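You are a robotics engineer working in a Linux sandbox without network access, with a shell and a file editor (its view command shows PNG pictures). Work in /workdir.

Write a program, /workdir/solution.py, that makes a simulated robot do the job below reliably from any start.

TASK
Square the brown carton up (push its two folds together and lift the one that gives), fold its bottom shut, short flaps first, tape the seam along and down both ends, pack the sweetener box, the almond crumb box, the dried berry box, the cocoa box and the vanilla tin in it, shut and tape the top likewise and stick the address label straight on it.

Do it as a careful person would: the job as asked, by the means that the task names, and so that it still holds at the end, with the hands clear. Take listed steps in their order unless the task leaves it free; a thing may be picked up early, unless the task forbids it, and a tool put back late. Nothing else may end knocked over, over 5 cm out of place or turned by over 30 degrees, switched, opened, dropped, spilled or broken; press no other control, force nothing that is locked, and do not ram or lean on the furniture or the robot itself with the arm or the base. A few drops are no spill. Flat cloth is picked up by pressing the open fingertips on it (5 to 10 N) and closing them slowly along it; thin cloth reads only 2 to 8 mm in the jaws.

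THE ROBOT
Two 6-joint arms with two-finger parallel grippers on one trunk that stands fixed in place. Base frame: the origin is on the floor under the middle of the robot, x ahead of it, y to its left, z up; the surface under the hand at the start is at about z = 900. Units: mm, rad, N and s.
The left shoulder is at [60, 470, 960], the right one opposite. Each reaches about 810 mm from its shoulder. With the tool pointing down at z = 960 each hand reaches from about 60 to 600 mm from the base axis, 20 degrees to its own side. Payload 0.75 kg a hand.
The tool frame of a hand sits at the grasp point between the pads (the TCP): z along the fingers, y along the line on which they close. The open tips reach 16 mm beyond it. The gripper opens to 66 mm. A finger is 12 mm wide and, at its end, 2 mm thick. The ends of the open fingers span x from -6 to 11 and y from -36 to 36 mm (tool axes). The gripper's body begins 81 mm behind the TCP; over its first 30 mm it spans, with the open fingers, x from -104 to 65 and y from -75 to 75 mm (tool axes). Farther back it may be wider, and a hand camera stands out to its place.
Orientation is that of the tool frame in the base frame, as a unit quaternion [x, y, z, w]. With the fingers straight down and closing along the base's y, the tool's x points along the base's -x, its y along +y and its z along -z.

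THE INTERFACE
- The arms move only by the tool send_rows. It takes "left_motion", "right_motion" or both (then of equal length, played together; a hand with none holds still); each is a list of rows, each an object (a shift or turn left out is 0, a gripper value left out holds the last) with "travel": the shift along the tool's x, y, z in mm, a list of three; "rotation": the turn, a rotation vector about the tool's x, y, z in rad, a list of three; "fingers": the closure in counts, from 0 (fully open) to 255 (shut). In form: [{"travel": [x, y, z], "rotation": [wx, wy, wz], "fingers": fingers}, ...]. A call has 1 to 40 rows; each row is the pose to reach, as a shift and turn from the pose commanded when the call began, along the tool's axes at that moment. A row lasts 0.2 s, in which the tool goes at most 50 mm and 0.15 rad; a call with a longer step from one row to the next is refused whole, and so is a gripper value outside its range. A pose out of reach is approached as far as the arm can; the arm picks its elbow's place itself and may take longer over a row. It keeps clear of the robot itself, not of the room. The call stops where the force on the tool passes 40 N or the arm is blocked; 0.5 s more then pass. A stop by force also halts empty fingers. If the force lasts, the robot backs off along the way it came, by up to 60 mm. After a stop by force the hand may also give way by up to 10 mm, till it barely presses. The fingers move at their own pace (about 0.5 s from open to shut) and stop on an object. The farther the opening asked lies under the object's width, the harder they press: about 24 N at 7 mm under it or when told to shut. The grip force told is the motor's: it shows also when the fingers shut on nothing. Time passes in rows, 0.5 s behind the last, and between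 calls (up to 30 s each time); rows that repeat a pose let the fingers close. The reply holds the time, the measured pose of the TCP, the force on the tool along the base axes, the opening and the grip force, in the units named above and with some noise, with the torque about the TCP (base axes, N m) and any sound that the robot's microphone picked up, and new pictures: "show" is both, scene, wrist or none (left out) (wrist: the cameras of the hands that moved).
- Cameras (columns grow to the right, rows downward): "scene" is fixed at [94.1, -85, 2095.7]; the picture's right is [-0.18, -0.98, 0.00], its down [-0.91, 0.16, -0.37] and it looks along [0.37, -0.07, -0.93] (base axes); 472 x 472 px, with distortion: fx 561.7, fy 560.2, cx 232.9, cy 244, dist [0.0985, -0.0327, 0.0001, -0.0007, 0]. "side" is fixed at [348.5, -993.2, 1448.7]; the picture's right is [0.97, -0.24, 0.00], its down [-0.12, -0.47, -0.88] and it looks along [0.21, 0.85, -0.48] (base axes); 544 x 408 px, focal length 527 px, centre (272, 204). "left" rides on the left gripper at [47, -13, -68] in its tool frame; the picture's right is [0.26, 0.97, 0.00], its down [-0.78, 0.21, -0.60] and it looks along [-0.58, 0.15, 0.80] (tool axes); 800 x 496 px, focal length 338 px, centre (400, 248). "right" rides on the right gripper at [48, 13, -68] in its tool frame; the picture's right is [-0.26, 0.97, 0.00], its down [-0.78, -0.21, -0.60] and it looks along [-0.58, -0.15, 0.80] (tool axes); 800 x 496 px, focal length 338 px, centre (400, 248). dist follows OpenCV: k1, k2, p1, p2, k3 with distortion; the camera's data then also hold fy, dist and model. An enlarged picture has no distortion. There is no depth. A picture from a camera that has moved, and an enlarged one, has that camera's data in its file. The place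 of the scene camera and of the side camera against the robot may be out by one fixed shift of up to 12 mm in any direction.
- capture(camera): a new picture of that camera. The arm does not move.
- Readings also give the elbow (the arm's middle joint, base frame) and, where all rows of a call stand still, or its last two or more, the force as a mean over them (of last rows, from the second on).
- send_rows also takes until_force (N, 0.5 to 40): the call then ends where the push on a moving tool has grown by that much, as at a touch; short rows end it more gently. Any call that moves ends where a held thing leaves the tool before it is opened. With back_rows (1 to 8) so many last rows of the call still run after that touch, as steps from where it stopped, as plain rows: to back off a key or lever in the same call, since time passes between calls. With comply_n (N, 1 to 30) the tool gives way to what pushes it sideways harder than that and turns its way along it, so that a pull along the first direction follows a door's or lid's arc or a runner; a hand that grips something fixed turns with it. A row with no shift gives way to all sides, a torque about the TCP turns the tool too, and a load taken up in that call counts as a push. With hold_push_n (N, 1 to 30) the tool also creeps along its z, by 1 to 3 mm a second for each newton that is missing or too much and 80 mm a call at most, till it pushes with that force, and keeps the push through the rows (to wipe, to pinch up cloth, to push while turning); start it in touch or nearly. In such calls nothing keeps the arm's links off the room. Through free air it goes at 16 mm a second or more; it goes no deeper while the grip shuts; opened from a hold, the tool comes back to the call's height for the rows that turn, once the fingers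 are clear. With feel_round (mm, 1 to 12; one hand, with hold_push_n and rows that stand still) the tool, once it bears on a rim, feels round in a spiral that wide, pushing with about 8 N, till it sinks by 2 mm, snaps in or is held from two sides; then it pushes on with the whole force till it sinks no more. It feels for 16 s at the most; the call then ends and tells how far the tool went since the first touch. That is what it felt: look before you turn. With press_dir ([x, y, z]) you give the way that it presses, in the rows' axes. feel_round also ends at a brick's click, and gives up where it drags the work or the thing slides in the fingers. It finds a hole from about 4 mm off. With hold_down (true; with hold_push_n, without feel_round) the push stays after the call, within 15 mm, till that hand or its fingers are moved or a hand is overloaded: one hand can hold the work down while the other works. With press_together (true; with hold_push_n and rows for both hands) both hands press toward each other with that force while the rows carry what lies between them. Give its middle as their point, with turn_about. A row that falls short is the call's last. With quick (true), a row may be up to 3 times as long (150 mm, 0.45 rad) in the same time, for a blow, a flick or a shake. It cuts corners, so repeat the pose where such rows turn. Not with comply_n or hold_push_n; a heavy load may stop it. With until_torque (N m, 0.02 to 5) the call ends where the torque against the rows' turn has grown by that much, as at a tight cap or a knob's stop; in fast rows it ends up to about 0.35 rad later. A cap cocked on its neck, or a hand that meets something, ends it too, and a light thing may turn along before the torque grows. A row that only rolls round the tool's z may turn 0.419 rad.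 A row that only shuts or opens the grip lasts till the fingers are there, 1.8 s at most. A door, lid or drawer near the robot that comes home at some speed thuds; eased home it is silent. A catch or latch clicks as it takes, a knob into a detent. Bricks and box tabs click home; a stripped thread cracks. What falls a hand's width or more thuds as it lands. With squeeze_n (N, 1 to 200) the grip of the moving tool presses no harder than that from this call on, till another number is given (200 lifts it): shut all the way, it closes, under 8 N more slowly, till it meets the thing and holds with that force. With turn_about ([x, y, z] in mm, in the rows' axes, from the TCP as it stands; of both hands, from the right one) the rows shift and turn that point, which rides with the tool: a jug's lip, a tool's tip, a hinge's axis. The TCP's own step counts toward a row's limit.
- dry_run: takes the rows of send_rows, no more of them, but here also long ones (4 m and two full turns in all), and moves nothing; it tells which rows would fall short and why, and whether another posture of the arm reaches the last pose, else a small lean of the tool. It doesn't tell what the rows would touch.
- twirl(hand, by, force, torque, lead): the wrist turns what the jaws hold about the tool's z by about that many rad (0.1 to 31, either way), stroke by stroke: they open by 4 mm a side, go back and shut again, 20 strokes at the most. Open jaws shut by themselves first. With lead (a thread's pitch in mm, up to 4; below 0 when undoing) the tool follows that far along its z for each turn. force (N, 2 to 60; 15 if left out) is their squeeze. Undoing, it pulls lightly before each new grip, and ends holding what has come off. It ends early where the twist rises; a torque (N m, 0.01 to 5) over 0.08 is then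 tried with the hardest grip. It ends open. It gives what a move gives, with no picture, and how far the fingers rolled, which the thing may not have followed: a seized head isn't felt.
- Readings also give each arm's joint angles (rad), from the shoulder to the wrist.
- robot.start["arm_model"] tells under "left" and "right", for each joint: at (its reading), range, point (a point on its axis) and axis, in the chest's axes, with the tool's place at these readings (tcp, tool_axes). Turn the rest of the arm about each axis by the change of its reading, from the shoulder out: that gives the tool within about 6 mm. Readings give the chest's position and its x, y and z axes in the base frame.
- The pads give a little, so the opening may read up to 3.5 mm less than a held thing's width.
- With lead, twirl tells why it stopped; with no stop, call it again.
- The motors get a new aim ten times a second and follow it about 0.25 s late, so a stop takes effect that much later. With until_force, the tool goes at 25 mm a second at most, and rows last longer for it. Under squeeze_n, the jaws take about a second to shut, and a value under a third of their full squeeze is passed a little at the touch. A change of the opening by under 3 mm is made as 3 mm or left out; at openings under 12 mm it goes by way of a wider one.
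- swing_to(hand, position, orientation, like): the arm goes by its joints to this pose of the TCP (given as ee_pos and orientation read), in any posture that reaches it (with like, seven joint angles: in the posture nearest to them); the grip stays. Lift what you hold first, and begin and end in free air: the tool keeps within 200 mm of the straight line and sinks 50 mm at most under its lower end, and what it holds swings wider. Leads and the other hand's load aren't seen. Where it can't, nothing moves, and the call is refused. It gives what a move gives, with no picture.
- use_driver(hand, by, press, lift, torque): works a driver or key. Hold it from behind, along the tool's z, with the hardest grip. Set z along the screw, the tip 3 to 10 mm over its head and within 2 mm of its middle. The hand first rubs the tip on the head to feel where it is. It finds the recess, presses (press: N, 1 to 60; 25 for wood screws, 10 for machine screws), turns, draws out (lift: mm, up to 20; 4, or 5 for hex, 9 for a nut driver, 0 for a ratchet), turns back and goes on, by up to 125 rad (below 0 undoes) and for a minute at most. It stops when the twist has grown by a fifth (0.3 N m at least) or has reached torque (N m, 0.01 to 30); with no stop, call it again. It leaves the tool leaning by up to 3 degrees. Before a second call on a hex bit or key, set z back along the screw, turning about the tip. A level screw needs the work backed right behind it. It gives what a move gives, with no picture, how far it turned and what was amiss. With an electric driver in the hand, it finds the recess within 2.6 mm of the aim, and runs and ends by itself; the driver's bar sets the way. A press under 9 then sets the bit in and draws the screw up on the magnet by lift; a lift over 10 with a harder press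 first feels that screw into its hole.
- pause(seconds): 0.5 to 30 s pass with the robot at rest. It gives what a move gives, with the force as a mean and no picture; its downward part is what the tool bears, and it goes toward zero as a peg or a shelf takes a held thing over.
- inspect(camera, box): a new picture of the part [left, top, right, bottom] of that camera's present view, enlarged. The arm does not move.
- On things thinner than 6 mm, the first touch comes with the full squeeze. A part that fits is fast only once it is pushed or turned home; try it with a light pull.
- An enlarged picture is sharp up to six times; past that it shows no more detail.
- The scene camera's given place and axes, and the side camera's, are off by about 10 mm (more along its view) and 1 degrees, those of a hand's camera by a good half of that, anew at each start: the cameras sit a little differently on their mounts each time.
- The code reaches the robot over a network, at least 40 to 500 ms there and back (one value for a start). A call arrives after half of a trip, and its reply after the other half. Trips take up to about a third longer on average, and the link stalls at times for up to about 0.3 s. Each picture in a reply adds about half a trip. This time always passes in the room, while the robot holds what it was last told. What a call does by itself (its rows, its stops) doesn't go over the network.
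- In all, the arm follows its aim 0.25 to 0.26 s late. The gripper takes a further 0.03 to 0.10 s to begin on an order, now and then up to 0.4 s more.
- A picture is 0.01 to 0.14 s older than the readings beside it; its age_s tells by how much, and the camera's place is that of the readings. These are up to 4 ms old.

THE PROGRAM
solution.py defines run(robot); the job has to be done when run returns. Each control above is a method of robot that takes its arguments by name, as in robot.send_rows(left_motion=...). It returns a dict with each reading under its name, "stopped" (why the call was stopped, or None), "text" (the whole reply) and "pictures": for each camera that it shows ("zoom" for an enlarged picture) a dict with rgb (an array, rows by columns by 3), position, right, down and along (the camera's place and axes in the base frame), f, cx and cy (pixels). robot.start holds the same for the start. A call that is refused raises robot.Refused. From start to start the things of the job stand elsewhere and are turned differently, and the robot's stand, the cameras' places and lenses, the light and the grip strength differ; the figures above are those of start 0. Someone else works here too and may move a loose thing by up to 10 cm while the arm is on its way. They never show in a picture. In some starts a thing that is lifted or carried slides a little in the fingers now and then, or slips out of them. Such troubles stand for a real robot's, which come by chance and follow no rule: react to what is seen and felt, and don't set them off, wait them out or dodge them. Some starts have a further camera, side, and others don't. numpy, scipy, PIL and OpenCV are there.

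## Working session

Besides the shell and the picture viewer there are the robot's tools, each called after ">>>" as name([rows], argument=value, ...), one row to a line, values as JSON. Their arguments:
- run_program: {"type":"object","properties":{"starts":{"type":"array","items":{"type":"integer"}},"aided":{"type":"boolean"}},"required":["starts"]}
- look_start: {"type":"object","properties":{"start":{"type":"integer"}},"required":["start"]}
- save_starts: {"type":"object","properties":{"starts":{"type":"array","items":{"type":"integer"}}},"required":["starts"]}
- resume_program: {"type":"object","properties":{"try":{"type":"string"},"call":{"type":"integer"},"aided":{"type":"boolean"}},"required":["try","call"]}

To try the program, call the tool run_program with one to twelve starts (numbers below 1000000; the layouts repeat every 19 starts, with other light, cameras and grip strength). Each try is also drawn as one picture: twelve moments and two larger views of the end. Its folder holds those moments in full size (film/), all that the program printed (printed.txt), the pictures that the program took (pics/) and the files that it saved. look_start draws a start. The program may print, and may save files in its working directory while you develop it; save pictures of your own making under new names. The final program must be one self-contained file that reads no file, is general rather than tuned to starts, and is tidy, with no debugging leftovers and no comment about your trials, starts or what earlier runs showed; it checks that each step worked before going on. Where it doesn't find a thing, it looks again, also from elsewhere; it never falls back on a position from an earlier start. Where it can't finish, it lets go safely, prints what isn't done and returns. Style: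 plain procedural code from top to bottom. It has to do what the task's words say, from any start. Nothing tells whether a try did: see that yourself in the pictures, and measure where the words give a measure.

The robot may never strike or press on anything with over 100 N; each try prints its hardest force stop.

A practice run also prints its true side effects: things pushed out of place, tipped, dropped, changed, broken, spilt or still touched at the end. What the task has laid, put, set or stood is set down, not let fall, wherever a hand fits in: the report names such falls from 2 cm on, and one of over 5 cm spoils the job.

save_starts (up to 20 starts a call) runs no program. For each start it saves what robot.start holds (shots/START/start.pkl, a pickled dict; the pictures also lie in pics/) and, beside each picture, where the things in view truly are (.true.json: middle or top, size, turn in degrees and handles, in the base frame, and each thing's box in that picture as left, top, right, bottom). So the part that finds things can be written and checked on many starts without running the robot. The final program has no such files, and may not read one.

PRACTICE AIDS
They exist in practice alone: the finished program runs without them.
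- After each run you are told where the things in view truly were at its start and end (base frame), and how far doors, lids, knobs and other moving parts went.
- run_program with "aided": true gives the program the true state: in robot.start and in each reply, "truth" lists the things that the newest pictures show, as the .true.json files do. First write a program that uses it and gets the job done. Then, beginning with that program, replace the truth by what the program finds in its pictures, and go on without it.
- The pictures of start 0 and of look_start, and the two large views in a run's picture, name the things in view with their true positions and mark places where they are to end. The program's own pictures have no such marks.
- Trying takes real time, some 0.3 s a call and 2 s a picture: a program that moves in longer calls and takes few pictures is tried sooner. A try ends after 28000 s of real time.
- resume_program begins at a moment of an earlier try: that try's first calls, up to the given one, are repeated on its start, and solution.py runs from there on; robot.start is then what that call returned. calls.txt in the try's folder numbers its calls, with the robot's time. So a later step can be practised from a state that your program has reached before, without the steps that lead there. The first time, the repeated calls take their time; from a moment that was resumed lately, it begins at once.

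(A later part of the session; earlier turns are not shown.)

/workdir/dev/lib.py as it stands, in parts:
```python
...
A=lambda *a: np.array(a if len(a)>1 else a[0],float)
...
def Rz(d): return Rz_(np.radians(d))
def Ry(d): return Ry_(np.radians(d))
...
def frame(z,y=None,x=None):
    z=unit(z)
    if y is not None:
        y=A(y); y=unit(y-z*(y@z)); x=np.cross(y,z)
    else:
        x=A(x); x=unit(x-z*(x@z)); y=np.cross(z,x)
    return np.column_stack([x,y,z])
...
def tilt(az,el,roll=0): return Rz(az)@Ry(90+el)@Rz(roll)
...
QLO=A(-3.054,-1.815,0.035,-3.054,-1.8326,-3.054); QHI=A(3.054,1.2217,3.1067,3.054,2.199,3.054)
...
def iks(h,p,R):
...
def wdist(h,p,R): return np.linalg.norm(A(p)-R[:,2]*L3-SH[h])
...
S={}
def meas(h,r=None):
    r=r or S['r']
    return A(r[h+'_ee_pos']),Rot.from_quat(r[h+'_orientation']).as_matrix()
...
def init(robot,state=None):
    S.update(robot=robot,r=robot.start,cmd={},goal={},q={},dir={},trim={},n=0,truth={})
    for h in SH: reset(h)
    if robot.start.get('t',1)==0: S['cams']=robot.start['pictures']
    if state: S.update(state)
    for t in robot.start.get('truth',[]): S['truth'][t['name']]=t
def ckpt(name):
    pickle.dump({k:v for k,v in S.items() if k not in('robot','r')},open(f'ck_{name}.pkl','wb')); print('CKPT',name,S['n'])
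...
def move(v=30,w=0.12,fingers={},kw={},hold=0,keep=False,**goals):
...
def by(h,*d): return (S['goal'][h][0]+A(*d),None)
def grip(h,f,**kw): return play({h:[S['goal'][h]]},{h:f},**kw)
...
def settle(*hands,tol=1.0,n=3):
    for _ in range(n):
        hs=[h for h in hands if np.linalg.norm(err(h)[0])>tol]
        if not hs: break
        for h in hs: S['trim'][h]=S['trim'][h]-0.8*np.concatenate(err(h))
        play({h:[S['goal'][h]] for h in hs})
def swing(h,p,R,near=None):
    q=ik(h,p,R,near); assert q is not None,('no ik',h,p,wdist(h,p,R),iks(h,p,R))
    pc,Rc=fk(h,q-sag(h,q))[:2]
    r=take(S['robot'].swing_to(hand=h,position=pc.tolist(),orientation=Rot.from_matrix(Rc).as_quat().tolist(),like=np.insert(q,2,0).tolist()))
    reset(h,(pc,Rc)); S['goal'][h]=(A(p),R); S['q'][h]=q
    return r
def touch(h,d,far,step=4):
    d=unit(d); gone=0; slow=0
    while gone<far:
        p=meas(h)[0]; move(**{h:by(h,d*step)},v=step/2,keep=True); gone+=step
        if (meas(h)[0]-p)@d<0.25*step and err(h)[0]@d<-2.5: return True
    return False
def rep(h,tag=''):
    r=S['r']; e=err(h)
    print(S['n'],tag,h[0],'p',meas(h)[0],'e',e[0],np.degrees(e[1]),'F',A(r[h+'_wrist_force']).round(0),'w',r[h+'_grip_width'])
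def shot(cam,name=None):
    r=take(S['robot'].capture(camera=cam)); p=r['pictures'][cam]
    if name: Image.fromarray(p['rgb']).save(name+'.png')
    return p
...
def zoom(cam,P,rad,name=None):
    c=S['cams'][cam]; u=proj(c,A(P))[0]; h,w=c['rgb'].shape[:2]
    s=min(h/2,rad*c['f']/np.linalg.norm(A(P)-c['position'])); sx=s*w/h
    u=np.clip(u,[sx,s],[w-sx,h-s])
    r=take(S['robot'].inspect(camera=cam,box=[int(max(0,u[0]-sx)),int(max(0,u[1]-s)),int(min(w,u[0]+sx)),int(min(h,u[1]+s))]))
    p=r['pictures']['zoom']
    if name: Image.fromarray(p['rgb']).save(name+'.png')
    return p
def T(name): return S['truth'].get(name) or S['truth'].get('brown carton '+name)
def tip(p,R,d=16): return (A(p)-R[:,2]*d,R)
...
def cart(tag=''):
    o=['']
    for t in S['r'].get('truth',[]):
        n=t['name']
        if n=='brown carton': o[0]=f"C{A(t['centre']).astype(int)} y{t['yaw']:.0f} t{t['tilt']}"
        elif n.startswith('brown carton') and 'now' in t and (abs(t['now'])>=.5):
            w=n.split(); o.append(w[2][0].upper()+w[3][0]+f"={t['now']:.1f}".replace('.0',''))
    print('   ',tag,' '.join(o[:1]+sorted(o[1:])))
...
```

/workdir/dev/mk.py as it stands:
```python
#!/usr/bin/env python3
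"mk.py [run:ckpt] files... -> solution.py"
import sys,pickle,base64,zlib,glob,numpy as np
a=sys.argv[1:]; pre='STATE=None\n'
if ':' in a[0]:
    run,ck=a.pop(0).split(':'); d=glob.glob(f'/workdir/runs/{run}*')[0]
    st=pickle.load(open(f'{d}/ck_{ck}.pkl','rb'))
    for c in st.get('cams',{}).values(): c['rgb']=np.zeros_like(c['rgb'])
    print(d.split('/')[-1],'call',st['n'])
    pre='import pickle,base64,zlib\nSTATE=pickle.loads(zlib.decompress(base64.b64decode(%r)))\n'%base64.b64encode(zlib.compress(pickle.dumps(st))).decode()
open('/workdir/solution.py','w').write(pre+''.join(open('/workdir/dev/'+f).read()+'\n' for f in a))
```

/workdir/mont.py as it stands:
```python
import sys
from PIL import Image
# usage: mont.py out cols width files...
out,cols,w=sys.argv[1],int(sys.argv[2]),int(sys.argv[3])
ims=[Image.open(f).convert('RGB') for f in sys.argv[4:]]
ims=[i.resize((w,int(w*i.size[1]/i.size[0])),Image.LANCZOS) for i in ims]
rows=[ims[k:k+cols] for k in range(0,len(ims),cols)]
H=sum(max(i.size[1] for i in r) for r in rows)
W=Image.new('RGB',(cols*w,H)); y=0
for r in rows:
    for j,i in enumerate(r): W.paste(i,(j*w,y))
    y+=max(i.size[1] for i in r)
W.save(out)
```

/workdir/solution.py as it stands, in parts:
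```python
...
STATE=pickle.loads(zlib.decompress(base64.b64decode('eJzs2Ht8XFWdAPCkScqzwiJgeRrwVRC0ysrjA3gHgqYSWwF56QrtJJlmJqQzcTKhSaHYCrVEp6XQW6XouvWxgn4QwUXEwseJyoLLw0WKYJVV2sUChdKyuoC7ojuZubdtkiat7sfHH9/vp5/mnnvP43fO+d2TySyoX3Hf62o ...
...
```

>>> resume_program(try="023_start16", call=78, aided=true)

```text
start 16: the program ran to its end; ended at 227 s after 17 calls; force stops 0; side effects: none; picture: runs/024_start16/film.png
truly, at the start (base frame, mm): brown carton middle [475.0, -195.0, 902.0], turned -90.0 degrees; sweetener box middle [560.0, 120.0, 932.0], turned -90.0 degrees; brown carton inside top [432.0, -195.0, 976.0], turned -90.0 degrees; almond crumb box middle [560.0, 40.0, 932.0], turned -90.0 degrees; dried berry box middle [385.0, 175.0, 931.0], turned -90.0 degrees; cocoa box middle [385.0, 265.0, 931.0], turned -90.0 degrees; vanilla tin middle [400.0, 80.0, 934.0], turned -90.0 degrees; address label middle [521.0, 250.0, 989.0], turned -90.0 degrees; brown carton left bottom flap middle [393.0, -162.0, 908.0], turned to 0.0 degrees (shut 90.0, open 0.0); brown carton front bottom flap middle [389.0, -195.0, 902.0], turned to 0.0 degrees (shut 90.0, open 0.0); brown carton left wall middle [475.0, -162.0, 908.0], turned to 2.0 degrees (shut 90.0, open 0.0); brown carton back bottom flap middle [389.0, -340.0, 911.0], turned to 0.0 degrees (shut 90.0, open 0.0); brown carton left top flap middle [556.0, -162.0, 908.0], turned to 0.0 degrees (shut 90.0, open 0.0); brown carton right bottom flap middle [393.0, -373.0, 904.0], turned to -0.0 degrees (shut 90.0, open 0.0); brown carton front top flap middle [560.0, -195.0, 902.0], turned to 0.0 degrees (shut 90.0, open 0.0); brown carton back wall middle [475.0, -340.0,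 911.0], turned to 178.0 degrees (shut 90.0, open 0.0)
truly, at the end (base frame, mm): brown carton middle [295.0, -180.0, 1021.0], turned -70.0 degrees; sweetener box middle [560.0, 120.0, 932.0], turned -90.0 degrees; brown carton inside top [365.0, -154.0, 1064.0], turned -70.0 degrees; almond crumb box middle [560.0, 40.0, 932.0], turned -90.0 degrees; cocoa box middle [385.0, 265.0, 931.0], turned -90.0 degrees; vanilla tin middle [400.0, 80.0, 934.0], turned -90.0 degrees; address label middle [521.0, 250.0, 989.0], turned -90.0 degrees; brown carton right bottom flap middle [403.0, -256.0, 1101.0], turned to 15.5 degrees (shut 90.0, open 0.0); brown carton right wall middle [405.0, -266.0, 1021.0], turned to 80.2 degrees (shut 90.0, open 0.0); brown carton left wall middle [331.0, -65.0, 1021.0], turned to 80.2 degrees (shut 90.0, open 0.0); brown carton back bottom flap middle [446.0, -150.0, 1106.0], turned to -8.1 degrees (shut 90.0, open 0.0); brown carton left bottom flap middle [332.0, -66.0, 1103.0], turned to 1.3 degrees (shut 90.0, open 0.0); brown carton front bottom flap middle [296.0, -179.0, 1107.0], turned to 1.3 degrees (shut 90.0, open 0.0); brown carton left top flap middle [331.0, -65.0, 940.0], turned to -1.2 degrees (shut 90.0, open 0.0); brown carton back wall middle [441.0, -152.0, 1021.0], turned to 99.8 degrees (shut 90.0, open 0.0); pastry board middle [470.0, 165.0, 907.0], turned -90.0 degrees
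truly, parts that move: brown carton left bottom flap turns from 90 (shut) to 0 (open) degrees: 0 at the start, 0 to 1.3 on the way, 1.3 at the end; brown carton front bottom flap turns from 90 (shut) to 0 (open) degrees: 0 at the start, 0 to 1.3 on the way, 1.3 at the end; brown carton left wall turns from 90 (shut) to 0 (open) degrees: 2 at the start, 2 to 85.6 on the way, 80.2 at the end; brown carton back bottom flap turns from 90 (shut) to 0 (open) degrees: 0 at the start, -8.1 to 0 on the way, -8.1 at the end; brown carton left top flap turns from 90 (shut) to 0 (open) degrees: 0 at the start, -1.2 to 0 on the way, -1.2 at the end; brown carton right bottom flap turns from 90 (shut) to 0 (open) degrees: -0 at the start, -1.3 to 36.7 on the way, 15.5 at the end; brown carton front top flap turns from 90 (shut) to 0 (open) degrees: 0 at the start, 0 to 0 on the way, 0 at the end; brown carton back wall turns from 90 (shut) to 0 (open) degrees: 178 at the start, 92.9 to 178 on the way, 99.8 at the end
     C[ 306 -231 1022] y-74 t90 Bb=-8 Bw=100.5 Fb=1.3 Lb=1.3 Rb=36.7 Rt=1.1 Rw=79.5
     C[ 307 -231 1021] y-74 t90 Bb=-8 Bw=100.1 Fb=1.3 Lb=1.3 Rb=21.4 Rt=1.1 Rw=79.9
    free C[ 307 -230 1021] y-74 t90 Bb=-8 Bw=100.1 Fb=1.3 Lb=1.3 Lw=79.9 Rb=15.4 Rw=79.9
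{'name': 'brown carton right bottom flap', 'centre': [409.0, -315.0, 1101.0], 'handles': [[385.0, -310.0, 1129.0]], 'moves': 'turns', 'axis': [-0.99, -0.1, 0.0], 'pivot': [410.0, -325.0, 1066.0], 'now': 15.4, 'shut_open': [90.0, 0.0]}
     C[ 307 -230 1021] y-74 t90 Bb=-8 Bw=100.1 Fb=1.3 Lw=79.9 Rb=15.4 Rt=1.1 Rw=79.9
CKPT f1 85
86 25 r p [ 407.8 -306.5 1133.2] e [-0.2 -1.  -0.3] [ 0.1 -0.5 -0.4] F [ 3. -1.  4.] w 0.0
     C[ 307 -230 1021] y-74 t90 Bb=-8 Bw=99.8 Fb=1.3 Lb=1.3 Rb=20.7 Rt=1.1 Rw=80.2
87 35 r p [ 407.  -299.4 1127.9] e [-0.3 -0.8  1. ] [ 0.1 -0.6 -0.3] F [ 3. -0.  6.] w 0.0
     C[ 305 -222 1021] y-73 t90 Bb=-8 Bw=99.8 Fb=1.3 Lw=80.2 Rb=20.9 Rt=1.1 Rw=80.2
88 50 r p [ 406.5 -289.7 1117.9] e [ 0.1 -0.3  0.7] [ 0.1 -0.5 -0.3] F [ 2. -1.  5.] w 0.0
     C[ 302 -207 1021] y-72 t90 Bb=-8 Bw=99.7 Fb=1.3 Lb=1.3 Lw=80.3 Rb=18.2 Rt=1 Rw=80.3
89 70 r p [ 406.1 -280.5 1102.6] e [ 0.7 -0.9 -0.3] [ 0.1 -0.5 -0.2] F [ 1. -1.  4.] w 0.0
     C[ 299 -195 1021] y-70 t90 Bb=-8 Bw=99.5 Fb=1.3 Lb=1.3 Lw=80.5 Rb=18.1 Rt=1 Rw=80.5
90 90 r p [ 405.7 -276.8 1085. ] e [ 0.7 -1.5 -1. ] [ 0.  -0.1 -0.2] F [4. 0. 5.] w 0.0
     C[ 298 -186 1021] y-70 t90 Bb=-8 Bw=99.6 Fb=1.3 Lb=1.3 Lw=80.4 Rb=17.4 Rt=1 Rw=80.4
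    free C[ 298 -186 1021] y-70 t90 Bb=-8 Bw=99.6 Fb=1.3 Lb=1.3 Lt=-1.2 Lw=80.4 Rb=15.9 Rw=80.4
92  r p [ 407.1 -290.3 1061.3] e [ 0.6 -0.3 15. ] [ 1.1 -2.1 -0.4] F [ 7.  3. 18.] w 0.0
     C[ 295 -188 1027] y-70 t89 Bb=-8 Bw=99.8 Fb=1.3 Lt=-1.2 Lw=80.2 Rb=18.9 Rt=1 Rw=80.2
    free C[ 295 -180 1021] y-70 t90 Bb=-8.1 Bw=99.8 Fb=1.3 Lb=1.3 Lt=-1.2 Lw=80.2 Rb=15.5 Rw=80.2
    free C[ 295 -180 1021] y-70 t90 Bb=-8.1 Bw=99.8 Fb=1.3 Lb=1.3 Lt=-1.2 Lw=80.2 Rb=15.5 Rw=80.2
CKPT f2 95
```

```bash
cd /workdir/dev
cat > e10.py <<'E'
def gframe():
    t=T('red tape gun'); return A(t['centre']),Rz(t['yaw'])
def gun(tag=''):
    for t in S['r'].get('truth',[]):
        if 'gun' in t['name'] or 'tape' in t['name']: print('   ',tag,t)
def run(robot):
    init(robot,STATE)
    move(right=(A(380,-600,1100),tilt(0,70,0)),v=45); shot('right','w0'); gun()
    c,G=gframe(); R=G@tilt(0,62,0); P=c+G@A(-48,-18.6,-20)
    move(right=tip(P-R[:,2]*70,R),v=30); settle('right'); move(right=tip(P,R),v=15); settle('right'); rep('right')
    shot('right','w1')
    grip('right',255); rep('right'); gun('gripped')
    p,R=meas('right'); S['rel']=(R.T@(c+G@A(141.5,-50.4,0)-p),R.T@G)
    move(right=by('right',0,0,100),v=15); rep('right'); shot('right','w2'); gun('lifted')
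    ckpt('gun')
    move(right=gpose(A(475,-380,1000),35),v=25,w=.1); rep('right'); shot('right','w3'); gun('turned')
    zoom('side',A(475,-420,1020),150,'s1'); gun()
    ckpt('turned')
def gpose(roller,lean,az=0):
    X=Rz(az)@A(0,np.sin(np.radians(lean)),-np.cos(np.radians(lean))); G=frame(Rz(az)@A(-1,0,0),x=X)
    R=G@S['rel'][1].T
    return A(roller)-R@S['rel'][0],R
E
./mk.py lib.py e10.py
```

```text
(no output)
```

>>> run_program(starts=[16], aided=true)

```text
start 16: the program crashed; ended at 21 s after 14 calls; force stops 0; side effects: parcel gun is still touched; picture: runs/025_start16/film.png
truly, at the start (base frame, mm): brown carton middle [475.0, -195.0, 902.0], turned -90.0 degrees; sweetener box middle [560.0, 120.0, 932.0], turned -90.0 degrees; brown carton inside top [432.0, -195.0, 976.0], turned -90.0 degrees; almond crumb box middle [560.0, 40.0, 932.0], turned -90.0 degrees; dried berry box middle [385.0, 175.0, 931.0], turned -90.0 degrees; cocoa box middle [385.0, 265.0, 931.0], turned -90.0 degrees; vanilla tin middle [400.0, 80.0, 934.0], turned -90.0 degrees; address label middle [521.0, 250.0, 989.0], turned -90.0 degrees; brown carton left bottom flap middle [393.0, -162.0, 908.0], turned to 0.0 degrees (shut 90.0, open 0.0); brown carton front bottom flap middle [389.0, -195.0, 902.0], turned to 0.0 degrees (shut 90.0, open 0.0); brown carton left wall middle [475.0, -162.0, 908.0], turned to 2.0 degrees (shut 90.0, open 0.0); brown carton back bottom flap middle [389.0, -340.0, 911.0], turned to 0.0 degrees (shut 90.0, open 0.0); brown carton left top flap middle [556.0, -162.0, 908.0], turned to 0.0 degrees (shut 90.0, open 0.0); brown carton right bottom flap middle [393.0, -373.0, 904.0], turned to -0.0 degrees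 (shut 90.0, open 0.0); brown carton front top flap middle [560.0, -195.0, 902.0], turned to 0.0 degrees (shut 90.0, open 0.0); brown carton back wall middle [475.0, -340.0, 911.0], turned to 178.0 degrees (shut 90.0, open 0.0)
truly, at the end (base frame, mm): sweetener box middle [560.0, 120.0, 932.0], turned -90.0 degrees; brown carton inside top [432.0, -195.0, 976.0], turned -90.0 degrees; almond crumb box middle [560.0, 40.0, 932.0], turned -90.0 degrees; dried berry box middle [385.0, 175.0, 931.0], turned -90.0 degrees; cocoa box middle [385.0, 265.0, 931.0], turned -90.0 degrees; vanilla tin middle [400.0, 80.0, 934.0], turned -90.0 degrees; address label middle [521.0, 250.0, 989.0], turned -90.0 degrees; red tape gun middle [466.0, -546.0, 1016.0], turned 3.0 degrees; brown carton right bottom flap middle [393.0, -373.0, 904.0], turned to -0.0 degrees (shut 90.0, open 0.0); brown carton right wall middle [475.0, -373.0, 904.0], turned to 2.0 degrees (shut 90.0, open 0.0); brown carton back bottom flap middle [389.0, -340.0, 911.0], turned to 0.0 degrees (shut 90.0, open 0.0); brown carton back wall middle [475.0, -340.0, 911.0], turned to 178.0 degrees (shut 90.0, open 0.0); brown carton right top flap middle [556.0, -373.0, 904.0], turned to -0.0 degrees (shut 90.0, open 0.0); brown carton back top flap middle [560.0, -340.0, 911.0], turned to 0.0 degrees (shut 90.0, open 0.0); side plate middle [710.0, -710.0, 910.0], turned -90.0 degrees; leaflet middle [745.0, -385.0, 1033.0], turned -90.0 degrees
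truly, parts that move: brown carton left bottom flap turns from 90 (shut) to 0 (open) degrees: 0 at the start, 0 to 0 on the way, 0 at the end; brown carton front bottom flap turns from 90 (shut) to 0 (open) degrees: 0 at the start, 0 to 0 on the way, 0 at the end; brown carton left wall turns from 90 (shut) to 0 (open) degrees: 2 at the start, 2 to 2 on the way, 2 at the end; brown carton back bottom flap turns from 90 (shut) to 0 (open) degrees: 0 at the start, 0 to 0 on the way, 0 at the end; brown carton left top flap turns from 90 (shut) to 0 (open) degrees: 0 at the start, 0 to 0 on the way, 0 at the end; brown carton right bottom flap turns from 90 (shut) to 0 (open) degrees: -0 at the start, -0 to -0 on the way, -0 at the end; brown carton front top flap turns from 90 (shut) to 0 (open) degrees: 0 at the start, 0 to 0 on the way, 0 at the end; brown carton back wall turns from 90 (shut) to 0 (open) degrees: 178 at the start, 178 to 178 on the way, 178 at the end
     {'name': 'red tape gun', 'centre': [470.0, -550.0, 929.0], 'size': [307.0, 125.0, 58.0], 'yaw': 0.0, 'tilt': 0, 'foot_top_z': [900.0, 958.0], 'handles': [[376.0, -567.0, 929.0]]}
10  r p [ 413.6 -566.7  921.7] e [-0.9  1.9 -1.4] [0.4 0.5 0.4] F [ 1.  2. -4.] w 65.9
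12  r p [ 413.5 -567.9  922.1] e [-1.   0.7 -1. ] [0.1 0.6 0.1] F [-1.  0. -0.] w 22.0
    gripped {'name': 'red tape gun', 'centre': [470.0, -550.0, 929.0], 'size': [307.0, 125.0, 58.0], 'yaw': 0.0, 'tilt': 0, 'foot_top_z': [900.0, 958.0], 'handles': [[376.0, -567.0, 929.0]]}
13  r p [ 409.7 -568.7 1018.6] e [-4.8 -0.1 -4.5] [-0.2  1.3  0.2] F [  1.  -1. -10.] w 21.7
    lifted {'name': 'red tape gun', 'centre': [466.0, -546.0, 1016.0], 'size': [307.0, 125.0, 58.0], 'yaw': 3.0, 'tilt': 10, 'foot_top_z': [958.0, 1074.0], 'handles': [[375.0, -568.0, 1032.0]]}
CKPT gun 14
Traceback (most recent call last):
  File "solution.py", line 258, in run
    move(right=gpose(A(475,-380,1000),35),v=25,w=.1); rep('right'); shot('right','w3'); gun('turned')
    ~~~~^^^^^^^^^^^^^^^^^^^^^^^^^^^^^^^^^^^^^^^^^^^^
  File "solution.py", line 134, in move
    return play(paths,fingers,keep,**kw)
  File "solution.py", line 96, in play
    for h,path in paths.items(): cm[h],st[h]=commands(h,(list(path)+[path[-1]]*n)[:n],keep)
                                             ~~~~~~~~^^^^^^^^^^^^^^^^^^^^^^^^^^^^^^^^^^^^^^
  File "solution.py", line 90, in commands
    if qn is None or np.abs(qn-q).max()>0.9: raise ValueError(f'{h} cannot reach {p} z={R[:,2]*100} d={wdist(h,p,R):.0f} q={q} -> {iks(h,p,R)}')
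                                             ^^^^^^^^^^^^^^^^^^^^^^^^^^^^^^^^^^^^^^^^^^^^^^^^^^^^^^^^^^^^^^^^^^^^^^^^^^^^^^^^^^^^^^^^^^^^^^^^^^^
ValueError: right cannot reach [ 467.5 -530.6 1117.7] z=[ 90.2   6.1 -42.7] d=340 q=[-0.3 -0.4  2.2  0.8  0.4 -2.9] -> [array([-0.3, -0.4,  2.1,  0.9,  0.4, -3.1]), array([-0.3, -0.4,  2.1, -2.2, -0.4,  0.1])]
```

```bash
cd /workdir && python3 mont.py pics/m.png 2 800 runs/025_start16/{w0,w1,w2}.png $(ls runs/025_start16/film/* | tail -1)
```

```text
(no output)
```

View /workdir/pics/m.png

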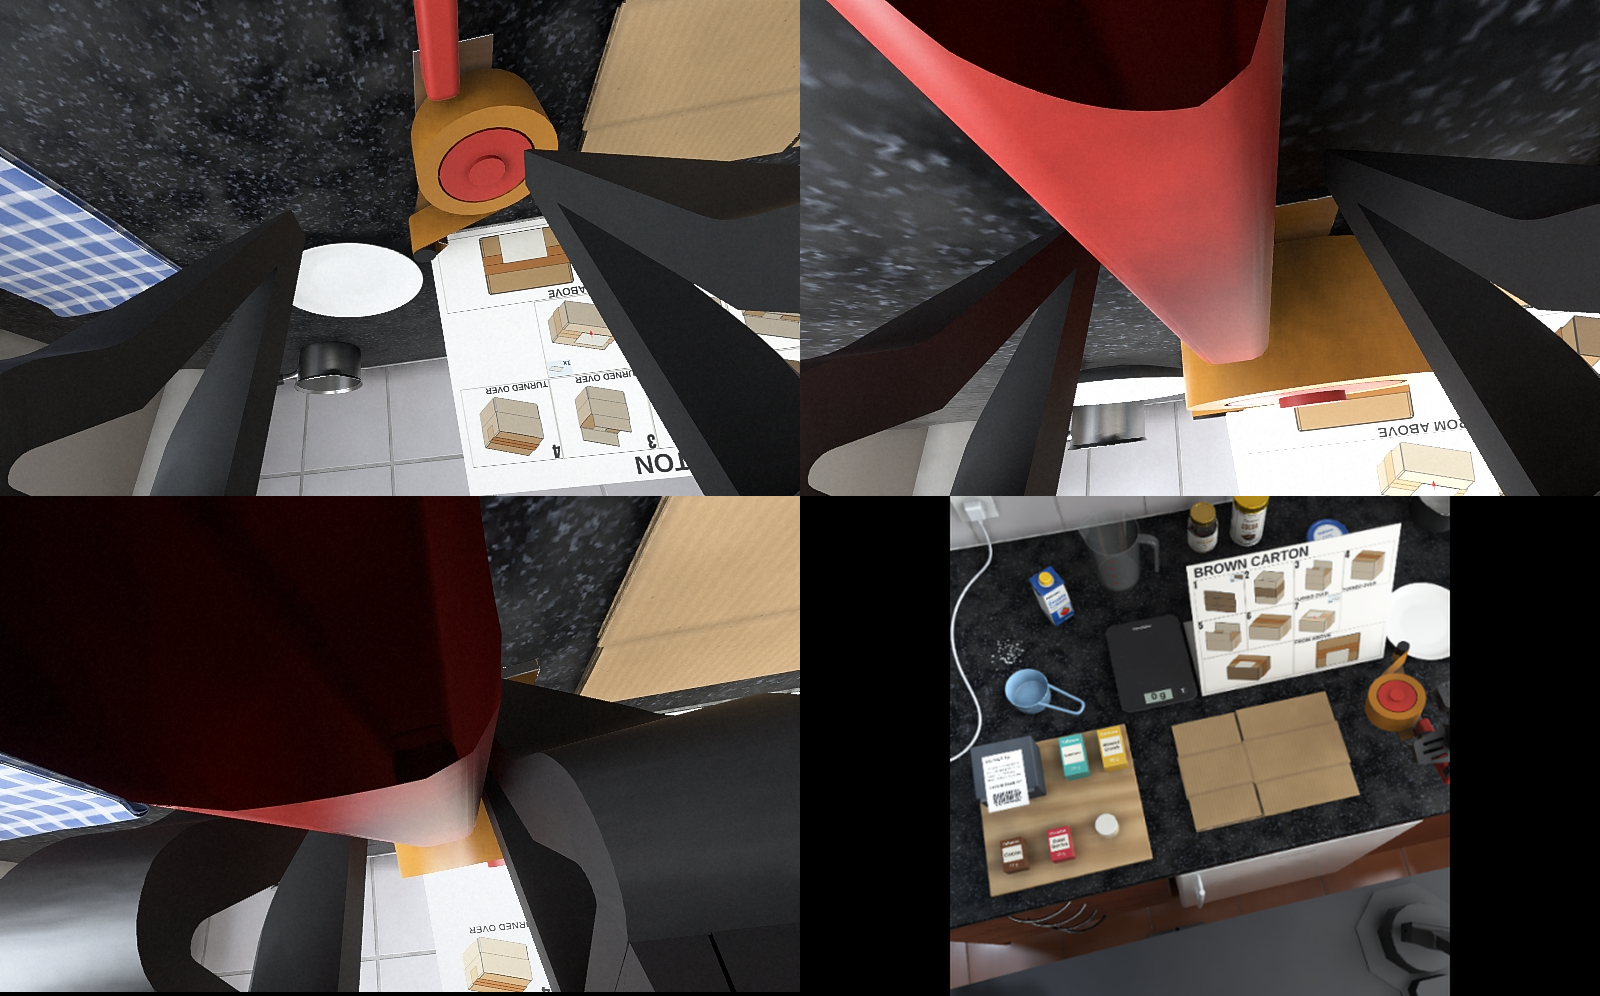

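```bash
cd /workdir/dev && cat > k1.py <<'E'
exec(open('lib.py').read())
def gp(e,roll,tipX,G,roller):
    Rl=tilt(0,e,roll); p=A(tipX,-18.6,-15)-Rl[:,2]*16-A(141.5,-50.4,0)
    return A(roller)+G@p,G@Rl
def GT(lean,az=0):
    X=Rz(az)@A(0,np.sin(np.radians(lean)),-np.cos(np.radians(lean))); return frame(Rz(az)@A(-1,0,0),x=X)
for e,roll,tx in[(15,180,-80),(25,180,-70),(45,180,-48),(62,0,-48)]:
    print('e',e,roll)
    for g in[(470,-423),(470,-550),(470,-680),(520,-600),(440,-660)]:
        p,R=gp(e,roll,tx,np.eye(3),A(*g,929)+A(141.5,-50.4,0)); print('  pick',g,int(wdist('right',p,R)),[q.round(2).tolist() for q in iks('right',p,R) if (q>QLO).all() and (q<QHI).all()])
    for r in[(370,-330,930),(370,-330,1085),(370,-40,1085),(370,-40,1000),(370,160,1085)]:
        p,R=gp(e,roll,tx,GT(30),r); print('  tape',r,int(wdist('right',p,R)),[q.round(2).tolist() for q in iks('right',p,R) if (q>QLO).all() and (q<QHI).all()])
E
python3 k1.py
```

```text
e 15 180
  pick (470, -423) 125 [[0.23, -0.02, 2.92, -2.89, 1.08, -0.06]]
  pick (470, -550) 156 [[-0.68, 0.04, 2.82, 2.39, 1.09, 0.2], [-0.68, 0.04, 2.82, -0.76, -1.09, -2.94]]
  pick (470, -680) 259 [[-1.08, 0.23, 2.46, 1.9, 1.12, 0.45], [-1.08, 0.23, 2.46, -1.24, -1.12, -2.69]]
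  pick (520, -600) 227 [[-0.71, 0.17, 2.57, 2.3, 1.02, 0.31], [-0.71, 0.17, 2.57, -0.84, -1.02, -2.83]]
  pick (440, -660) 227 [[-1.16, 0.17, 2.57, 1.85, 1.17, 0.4], [-1.16, 0.17, 2.57, -1.29, -1.17, -2.74]]
  tape (370, -330, 930) 435 [[-0.36, -0.23, 1.74, 0.57, 1.56, -0.28], [-0.36, -0.23, 1.74, -2.57, -1.56, 2.87]]
  tape (370, -330, 1085) 561 [[-0.36, -0.04, 0.97, 0.65, 2.03, 0.06]]
  tape (370, -40, 1085) 582 [[0.61, 0.12, 0.75, 0.25, 1.73, 0.79], [0.61, 0.12, 0.75, -2.89, -1.73, -2.35]]
  tape (370, -40, 1000) 514 [[0.61, -0.06, 1.31, 0.26, 1.37, 0.69], [0.61, -0.06, 1.31, -2.89, -1.37, -2.45]]
  tape (370, 160, 1085) 674 []
e 25 180
  pick (470, -423) 153 [[0.19, -0.2, 2.83, -2.84, 0.63, -0.16], [0.19, -0.2, 2.83, 0.3, -0.63, 2.98]]
  pick (470, -550) 180 [[-0.6, -0.12, 2.73, 2.28, 0.74, 0.43], [-0.6, -0.12, 2.73, -0.86, -0.74, -2.71]]
  pick (470, -680) 274 [[-1.01, 0.13, 2.4, 1.76, 0.9, 0.68], [-1.01, 0.13, 2.4, -1.38, -0.9, -2.47]]
  pick (520, -600) 248 [[-0.65, 0.06, 2.49, 2.16, 0.72, 0.53], [-0.65, 0.06, 2.49, -0.98, -0.72, -2.61]]
  pick (440, -660) 242 [[-1.07, 0.05, 2.52, 1.74, 0.94, 0.63], [-1.07, 0.05, 2.52, -1.4, -0.94, -2.51]]
  tape (370, -330, 930) 396 [[-0.37, -0.36, 1.91, 0.63, 1.35, -0.32], [-0.37, -0.36, 1.91, -2.51, -1.35, 2.82]]
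  tape (370, -330, 1085) 525 [[-0.37, -0.22, 1.24, 0.63, 1.78, -0.01]]
  tape (370, -40, 1085) 554 [[0.7, -0.02, 1.03, 0.07, 1.47, 0.84]]
  tape (370, -40, 1000) 485 [[0.7, -0.15, 1.48, 0.08, 1.15, 0.82]]
  tape (370, 160, 1085) 653 []
e 45 180
  pick (470, -423) 236 [[0.13, -0.24, 2.54, -0.97, 0.12, -2.08], [0.13, -0.24, 2.54, 2.17, -0.12, 1.07]]
  pick (470, -550) 254 [[-0.44, -0.17, 2.47, 1.24, 0.32, 1.6], [-0.44, -0.17, 2.47, -1.9, -0.32, -1.54]]
  pick (470, -680) 327 [[-0.83, 0.06, 2.2, 1.13, 0.62, 1.44], [-0.83, 0.06, 2.2, -2.01, -0.62, -1.7]]
  pick (520, -600) 317 [[-0.52, 0.03, 2.24, 1.16, 0.39, 1.62], [-0.52, 0.03, 2.24, -1.98, -0.39, -1.52]]
  pick (440, -660) 295 [[-0.86, -0.04, 2.32, 1.16, 0.63, 1.38], [-0.86, -0.04, 2.32, -1.99, -0.63, -1.76]]
  tape (370, -330, 930) 309 [[-0.33, -0.59, 2.27, 0.8, 0.9, -0.44], [-0.33, -0.59, 2.27, -2.34, -0.9, 2.71]]
  tape (370, -330, 1085) 444 [[-0.33, -0.51, 1.69, 0.63, 1.29, -0.07]]
  tape (370, -40, 1085) 497 [[0.93, -0.18, 1.41, -0.41, 1.09, 1.18], [0.93, -0.18, 1.41, 2.73, -1.09, -1.96]]
  tape (370, -40, 1000) 431 [[0.93, -0.23, 1.76, -0.5, 0.83, 1.34], [0.93, -0.23, 1.76, 2.64, -0.83, -1.8]]
  tape (370, 160, 1085) 616 []
e 62 0
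  pick (470, -423) 299 [[0.11, -0.17, 2.31, -0.1, 0.52, 0.19], [0.11, -0.17, 2.31, 3.04, -0.52, -2.96]]
  pick (470, -550) 313 [[-0.36, -0.12, 2.25, 0.31, 0.57, -0.59], [-0.36, -0.12, 2.25, -2.83, -0.57, 2.55]]
  pick (470, -680) 375 [[-0.72, 0.09, 2.0, 0.48, 0.73, -1.03], [-0.72, 0.09, 2.0, -2.66, -0.73, 2.11]]
  pick (520, -600) 373 [[-0.45, 0.08, 2.01, 0.35, 0.63, -0.69], [-0.45, 0.08, 2.01, -2.79, -0.63, 2.46]]
  pick (440, -660) 342 [[-0.74, -0.02, 2.14, 0.5, 0.71, -1.07], [-0.74, -0.02, 2.14, -2.64, -0.71, 2.07]]
  tape (370, -330, 930) 248 [[-0.24, -0.73, 2.5, 1.06, 0.53, 2.51], [-0.24, -0.73, 2.5, -2.08, -0.53, -0.63]]
  tape (370, -330, 1085) 386 [[-0.24, -0.7, 1.96, -2.54, -0.88, -0.05]]
  tape (370, -40, 1085) 463 [[1.09, -0.21, 1.6, -0.92, 1.01, -1.53], [1.09, -0.21, 1.6, 2.22, -1.01, 1.61]]
  tape (370, -40, 1000) 400 [[1.09, -0.23, 1.9, -1.1, 0.86, -1.24], [1.09, -0.23, 1.9, 2.04, -0.86, 1.91]]
  tape (370, 160, 1085) 597 [[1.29, 0.56, 0.53, -0.93, 1.34, -1.67], [1.29, 0.56, 0.53, 2.21, -1.34, 1.47]]
```

```bash
cd /workdir/dev && cat > g0.py <<'E'
def gframe():
    t=T('red tape gun'); return A(t['centre']),Rz(t['yaw'])
def gun(tag=''):
    for t in S['r'].get('truth',[]):
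        if 'gun' in t['name']: print('   ',tag,'gun',t['centre'],t['yaw'],t['tilt'],t['handles'])
        elif 'tape' in t['name']: print('   ',tag,t)
def gpose(roller,lean,az=0):
    X=Rz(az)@A(0,np.sin(np.radians(lean)),-np.cos(np.radians(lean))); G=frame(Rz(az)@A(-1,0,0),x=X)
    R=G@S['rel'][1].T
    return A(roller)-R@S['rel'][0],R
def takegun(e,tx,tz):
    c,G=gframe(); R=G@tilt(0,e,180); P=c+G@A(tx,-18.6,tz)
    swing('right',*tip(P+UP*130,R))
    move(right=tip(P+UP*50,R),v=30); settle('right'); move(right=tip(P,R),v=12); settle('right'); rep('right')
    grip('right',255); rep('right'); gun('gripped')
    p,R=meas('right'); S['rel']=(R.T@(c+G@A(141.5,-50.4,0)-p),R.T@G)
E
cat > e10.py <<'E'
def run(robot):
    init(robot,STATE)
    move(right=(A(380,-600,1100),tilt(0,70,0)),v=45); shot('right'); gun()
    for e,tx,tz in[(45,-42,-21),(28,-45,-19)]:
        takegun(e,tx,tz)
        zoom('side',A(400,-570,930),130,f's{e}')
        move(right=by('right',0,0,60),v=10); rep('right'); zoom('side',A(400,-570,980),130,f't{e}'); gun('lifted')
        ckpt(f'gun{e}')
        move(right=by('right',0,0,-60),v=10); grip('right',0); move(right=by('right',0,0,130),v=20); shot('right'); gun('down')
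E
./mk.py lib.py g0.py e10.py
```

```text
(no output)
```

>>> run_program(starts=[16], aided=true)

```text
start 16: the program ran to its end; ended at 51 s after 33 calls; force stops 1, the hardest at 47 N; side effects: none; picture: runs/026_start16/film.png
truly, at the start (base frame, mm): brown carton middle [475.0, -195.0, 902.0], turned -90.0 degrees; sweetener box middle [560.0, 120.0, 932.0], turned -90.0 degrees; brown carton inside top [432.0, -195.0, 976.0], turned -90.0 degrees; almond crumb box middle [560.0, 40.0, 932.0], turned -90.0 degrees; dried berry box middle [385.0, 175.0, 931.0], turned -90.0 degrees; cocoa box middle [385.0, 265.0, 931.0], turned -90.0 degrees; vanilla tin middle [400.0, 80.0, 934.0], turned -90.0 degrees; address label middle [521.0, 250.0, 989.0], turned -90.0 degrees; brown carton left bottom flap middle [393.0, -162.0, 908.0], turned to 0.0 degrees (shut 90.0, open 0.0); brown carton front bottom flap middle [389.0, -195.0, 902.0], turned to 0.0 degrees (shut 90.0, open 0.0); brown carton left wall middle [475.0, -162.0, 908.0], turned to 2.0 degrees (shut 90.0, open 0.0); brown carton back bottom flap middle [389.0, -340.0, 911.0], turned to 0.0 degrees (shut 90.0, open 0.0); brown carton left top flap middle [556.0, -162.0, 908.0], turned to 0.0 degrees (shut 90.0, open 0.0); brown carton right bottom flap middle [393.0, -373.0, 904.0], turned to -0.0 degrees (shut 90.0, open 0.0); brown carton front top flap middle [560.0, -195.0, 902.0], turned to 0.0 degrees (shut 90.0, open 0.0); brown carton back wall middle [475.0, -340.0, 911.0], turned to 178.0 degrees (shut 90.0, open 0.0)
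truly, at the end (base frame, mm): sweetener box middle [560.0, 120.0, 932.0], turned -90.0 degrees; brown carton inside top [432.0, -195.0, 976.0], turned -90.0 degrees; almond crumb box middle [560.0, 40.0, 932.0], turned -90.0 degrees; dried berry box middle [385.0, 175.0, 931.0], turned -90.0 degrees; cocoa box middle [385.0, 265.0, 931.0], turned -90.0 degrees; vanilla tin middle [400.0, 80.0, 934.0], turned -90.0 degrees; address label middle [521.0, 250.0, 989.0], turned -90.0 degrees; red tape gun middle [469.0, -567.0, 929.0], turned 11.0 degrees; brown carton right bottom flap middle [393.0, -373.0, 904.0], turned to -0.0 degrees (shut 90.0, open 0.0); brown carton right wall middle [475.0, -373.0, 904.0], turned to 2.0 degrees (shut 90.0, open 0.0); brown carton back bottom flap middle [389.0, -340.0, 911.0], turned to 0.0 degrees (shut 90.0, open 0.0); brown carton back wall middle [475.0, -340.0, 911.0], turned to 178.0 degrees (shut 90.0, open 0.0); brown carton right top flap middle [556.0, -373.0, 904.0], turned to -0.0 degrees (shut 90.0, open 0.0); brown carton back top flap middle [560.0, -340.0, 911.0], turned to 0.0 degrees (shut 90.0, open 0.0); side plate middle [710.0, -710.0, 910.0], turned -90.0 degrees; leaflet middle [745.0, -385.0, 1033.0], turned -90.0 degrees
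truly, parts that move: brown carton left bottom flap turns from 90 (shut) to 0 (open) degrees: 0 at the start, 0 to 0 on the way, 0 at the end; brown carton front bottom flap turns from 90 (shut) to 0 (open) degrees: 0 at the start, 0 to 0 on the way, 0 at the end; brown carton left wall turns from 90 (shut) to 0 (open) degrees: 2 at the start, 2 to 2 on the way, 2 at the end; brown carton back bottom flap turns from 90 (shut) to 0 (open) degrees: 0 at the start, 0 to 0 on the way, 0 at the end; brown carton left top flap turns from 90 (shut) to 0 (open) degrees: 0 at the start, 0 to 0 on the way, 0 at the end; brown carton right bottom flap turns from 90 (shut) to 0 (open) degrees: -0 at the start, -0 to -0 on the way, -0 at the end; brown carton front top flap turns from 90 (shut) to 0 (open) degrees: 0 at the start, 0 to 0 on the way, 0 at the end; brown carton back wall turns from 90 (shut) to 0 (open) degrees: 178 at the start, 178 to 178 on the way, 178 at the end
     gun [470.0, -550.0, 929.0] 0.0 0 [[376.0, -567.0, 929.0]]
11  r p [ 417.8 -569.1  920.1] e [ 1.1 -0.5  0.8] [-0.1 -0.2  0.6] F [-1.  2. -3.] w 65.9
12  r p [ 418.1 -570.4  921.3] e [ 1.4 -1.8  2. ] [ 0.  -0.4  0.3] F [-0.  1.  1.] w 22.1
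    gripped gun [470.0, -551.0, 930.0] 2.0 1 [[377.0, -571.0, 930.0]]
14  r p [ 413.3 -568.9  975.8] e [-3.4 -0.3 -3.5] [-0.2  0.7  0.2] F [  1.   0. -10.] w 21.8
    lifted gun [464.0, -547.0, 978.0] 3.0 7 [[372.0, -570.0, 988.0]]
CKPT gun45 15
    down gun [468.0, -550.0, 929.0] 3.0 0 [[376.0, -572.0, 929.0]]
  STOP 25 stopped in row 5 (right hand): the force on the tool passed its limit at 47 N (the readings are from after the stop); the commanded pose is now the measured one
25  r p [ 413.  -575.8  950.3] e [0. 0. 0.] [0. 0. 0.] F [-15.   8.  27.] w 65.8
26  r p [ 413.2 -576.1  952.3] e [ 0.2 -0.3  2. ] [ 0.8  0.  -0.6] F [ 4. -4. -2.] w 0.0
    gripped gun [469.0, -567.0, 929.0] 11.0 0 [[380.0, -602.0, 929.0]]
28  r p [ 414.1 -575.7 1014.4] e [1.1 0.1 4.1] [ 0.6 -0.4 -0.1] F [ 1.  1. -6.] w 0.0
    lifted gun [469.0, -567.0, 929.0] 11.0 0 [[380.0, -602.0, 929.0]]
CKPT gun28 29
    down gun [469.0, -567.0, 929.0] 11.0 0 [[380.0, -602.0, 929.0]]
```

```bash
cd /workdir && python3 mont.py pics/m.png 2 700 runs/026_start16/{s45,t45,s28}.png
```

```text
(no output)
```

View /workdir/pics/m.png

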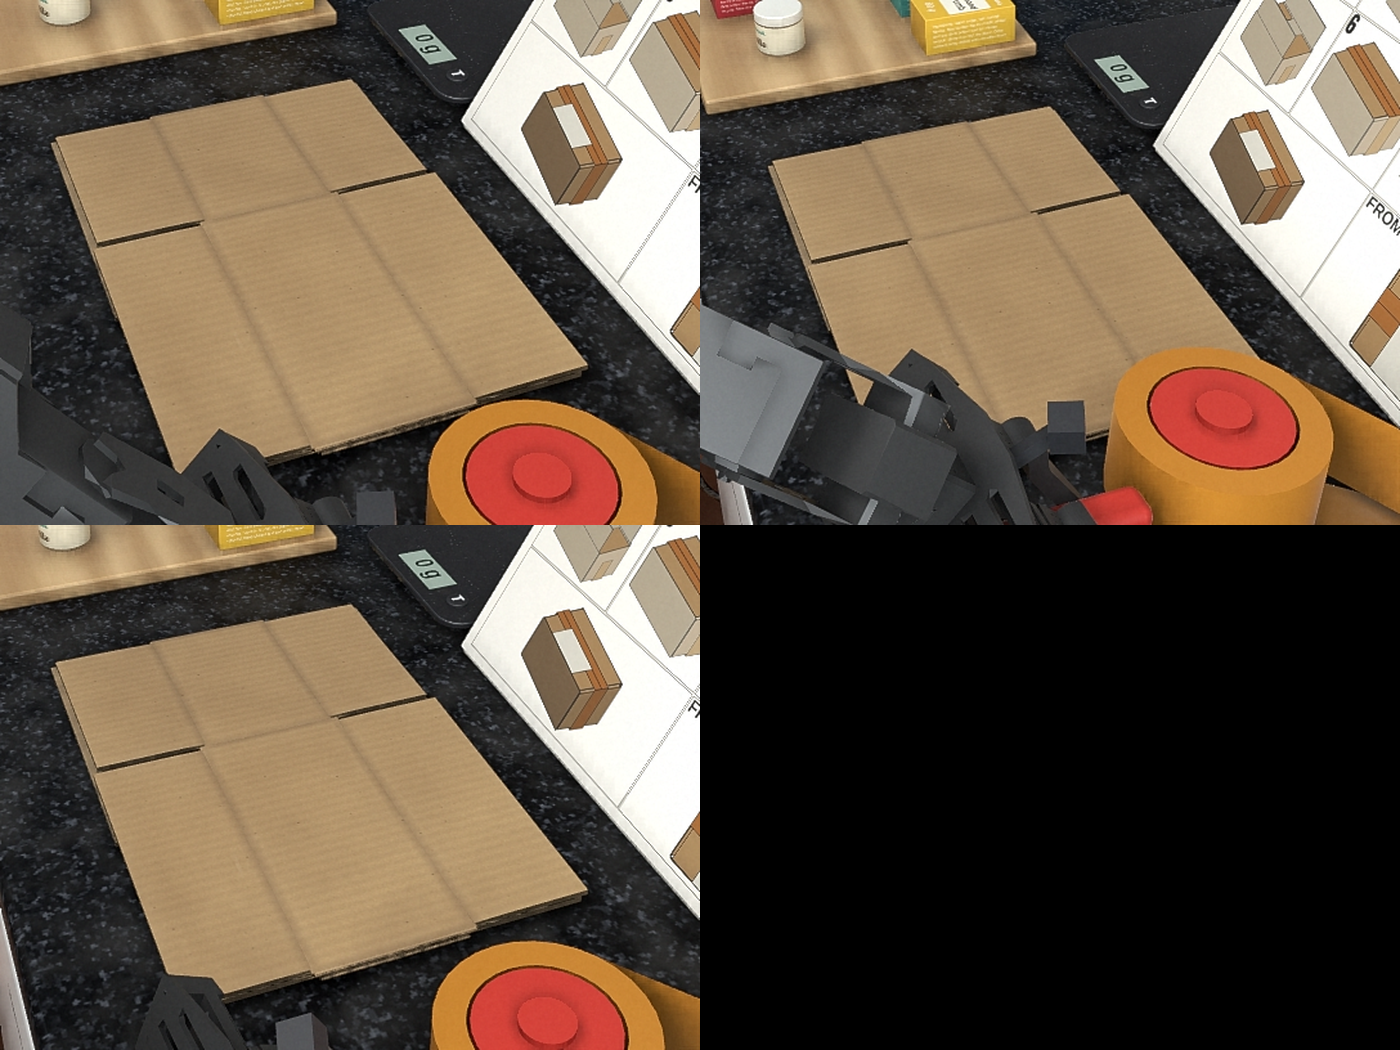

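```bash
cd /workdir/dev && cat > e10.py <<'E'
def run(robot):
    init(robot,STATE)
    r,G=S['rel']; Q=G@Rz(3)@Ry(7)@G.T; S['rel']=(Q@r,Q@G)
    RL=tilt(-65,45,0); pl=A(400,-110,907)
    move(left=tip(pl+A(0,0,120),RL),right=by('right',0,0,120),fingers={'left':255},v=45)
    move(left=tip(pl+A(0,0,15),RL),right=gpose(A(475,-400,1000),30),v=25); settle('left','right'); gun('turned')
    touch('left',-UP,30); move(left=by('left',0,0,-10),keep=True)
    zoom('side',A(475,-400,1000),130,'s0'); gun()
    move(right=gpose(A(475,-400,945),30),v=15); touch('right',-UP,50); rep('right')
    move(right=by('right',0,0,-3),keep=True); rep('right'); ckpt('down')
    zoom('side',A(475,-400,930),70,'s1'); gun()
    for k in range(4):
        move(right=by('right',0,35,0),v=7,keep=True); rep('right'); cart(); gun()
    zoom('side',A(475,-320,930),130,'s2'); ckpt('laid')
    move(right=by('right',0,10,30),v=5,keep=True); rep('right'); cart(); gun()
    zoom('side',A(475,-260,930),90,'s3')
    print(S['r']['text'][-900:])
E
./mk.py 026:gun45 lib.py g0.py e10.py
```

```text
026_start16 call 15
```

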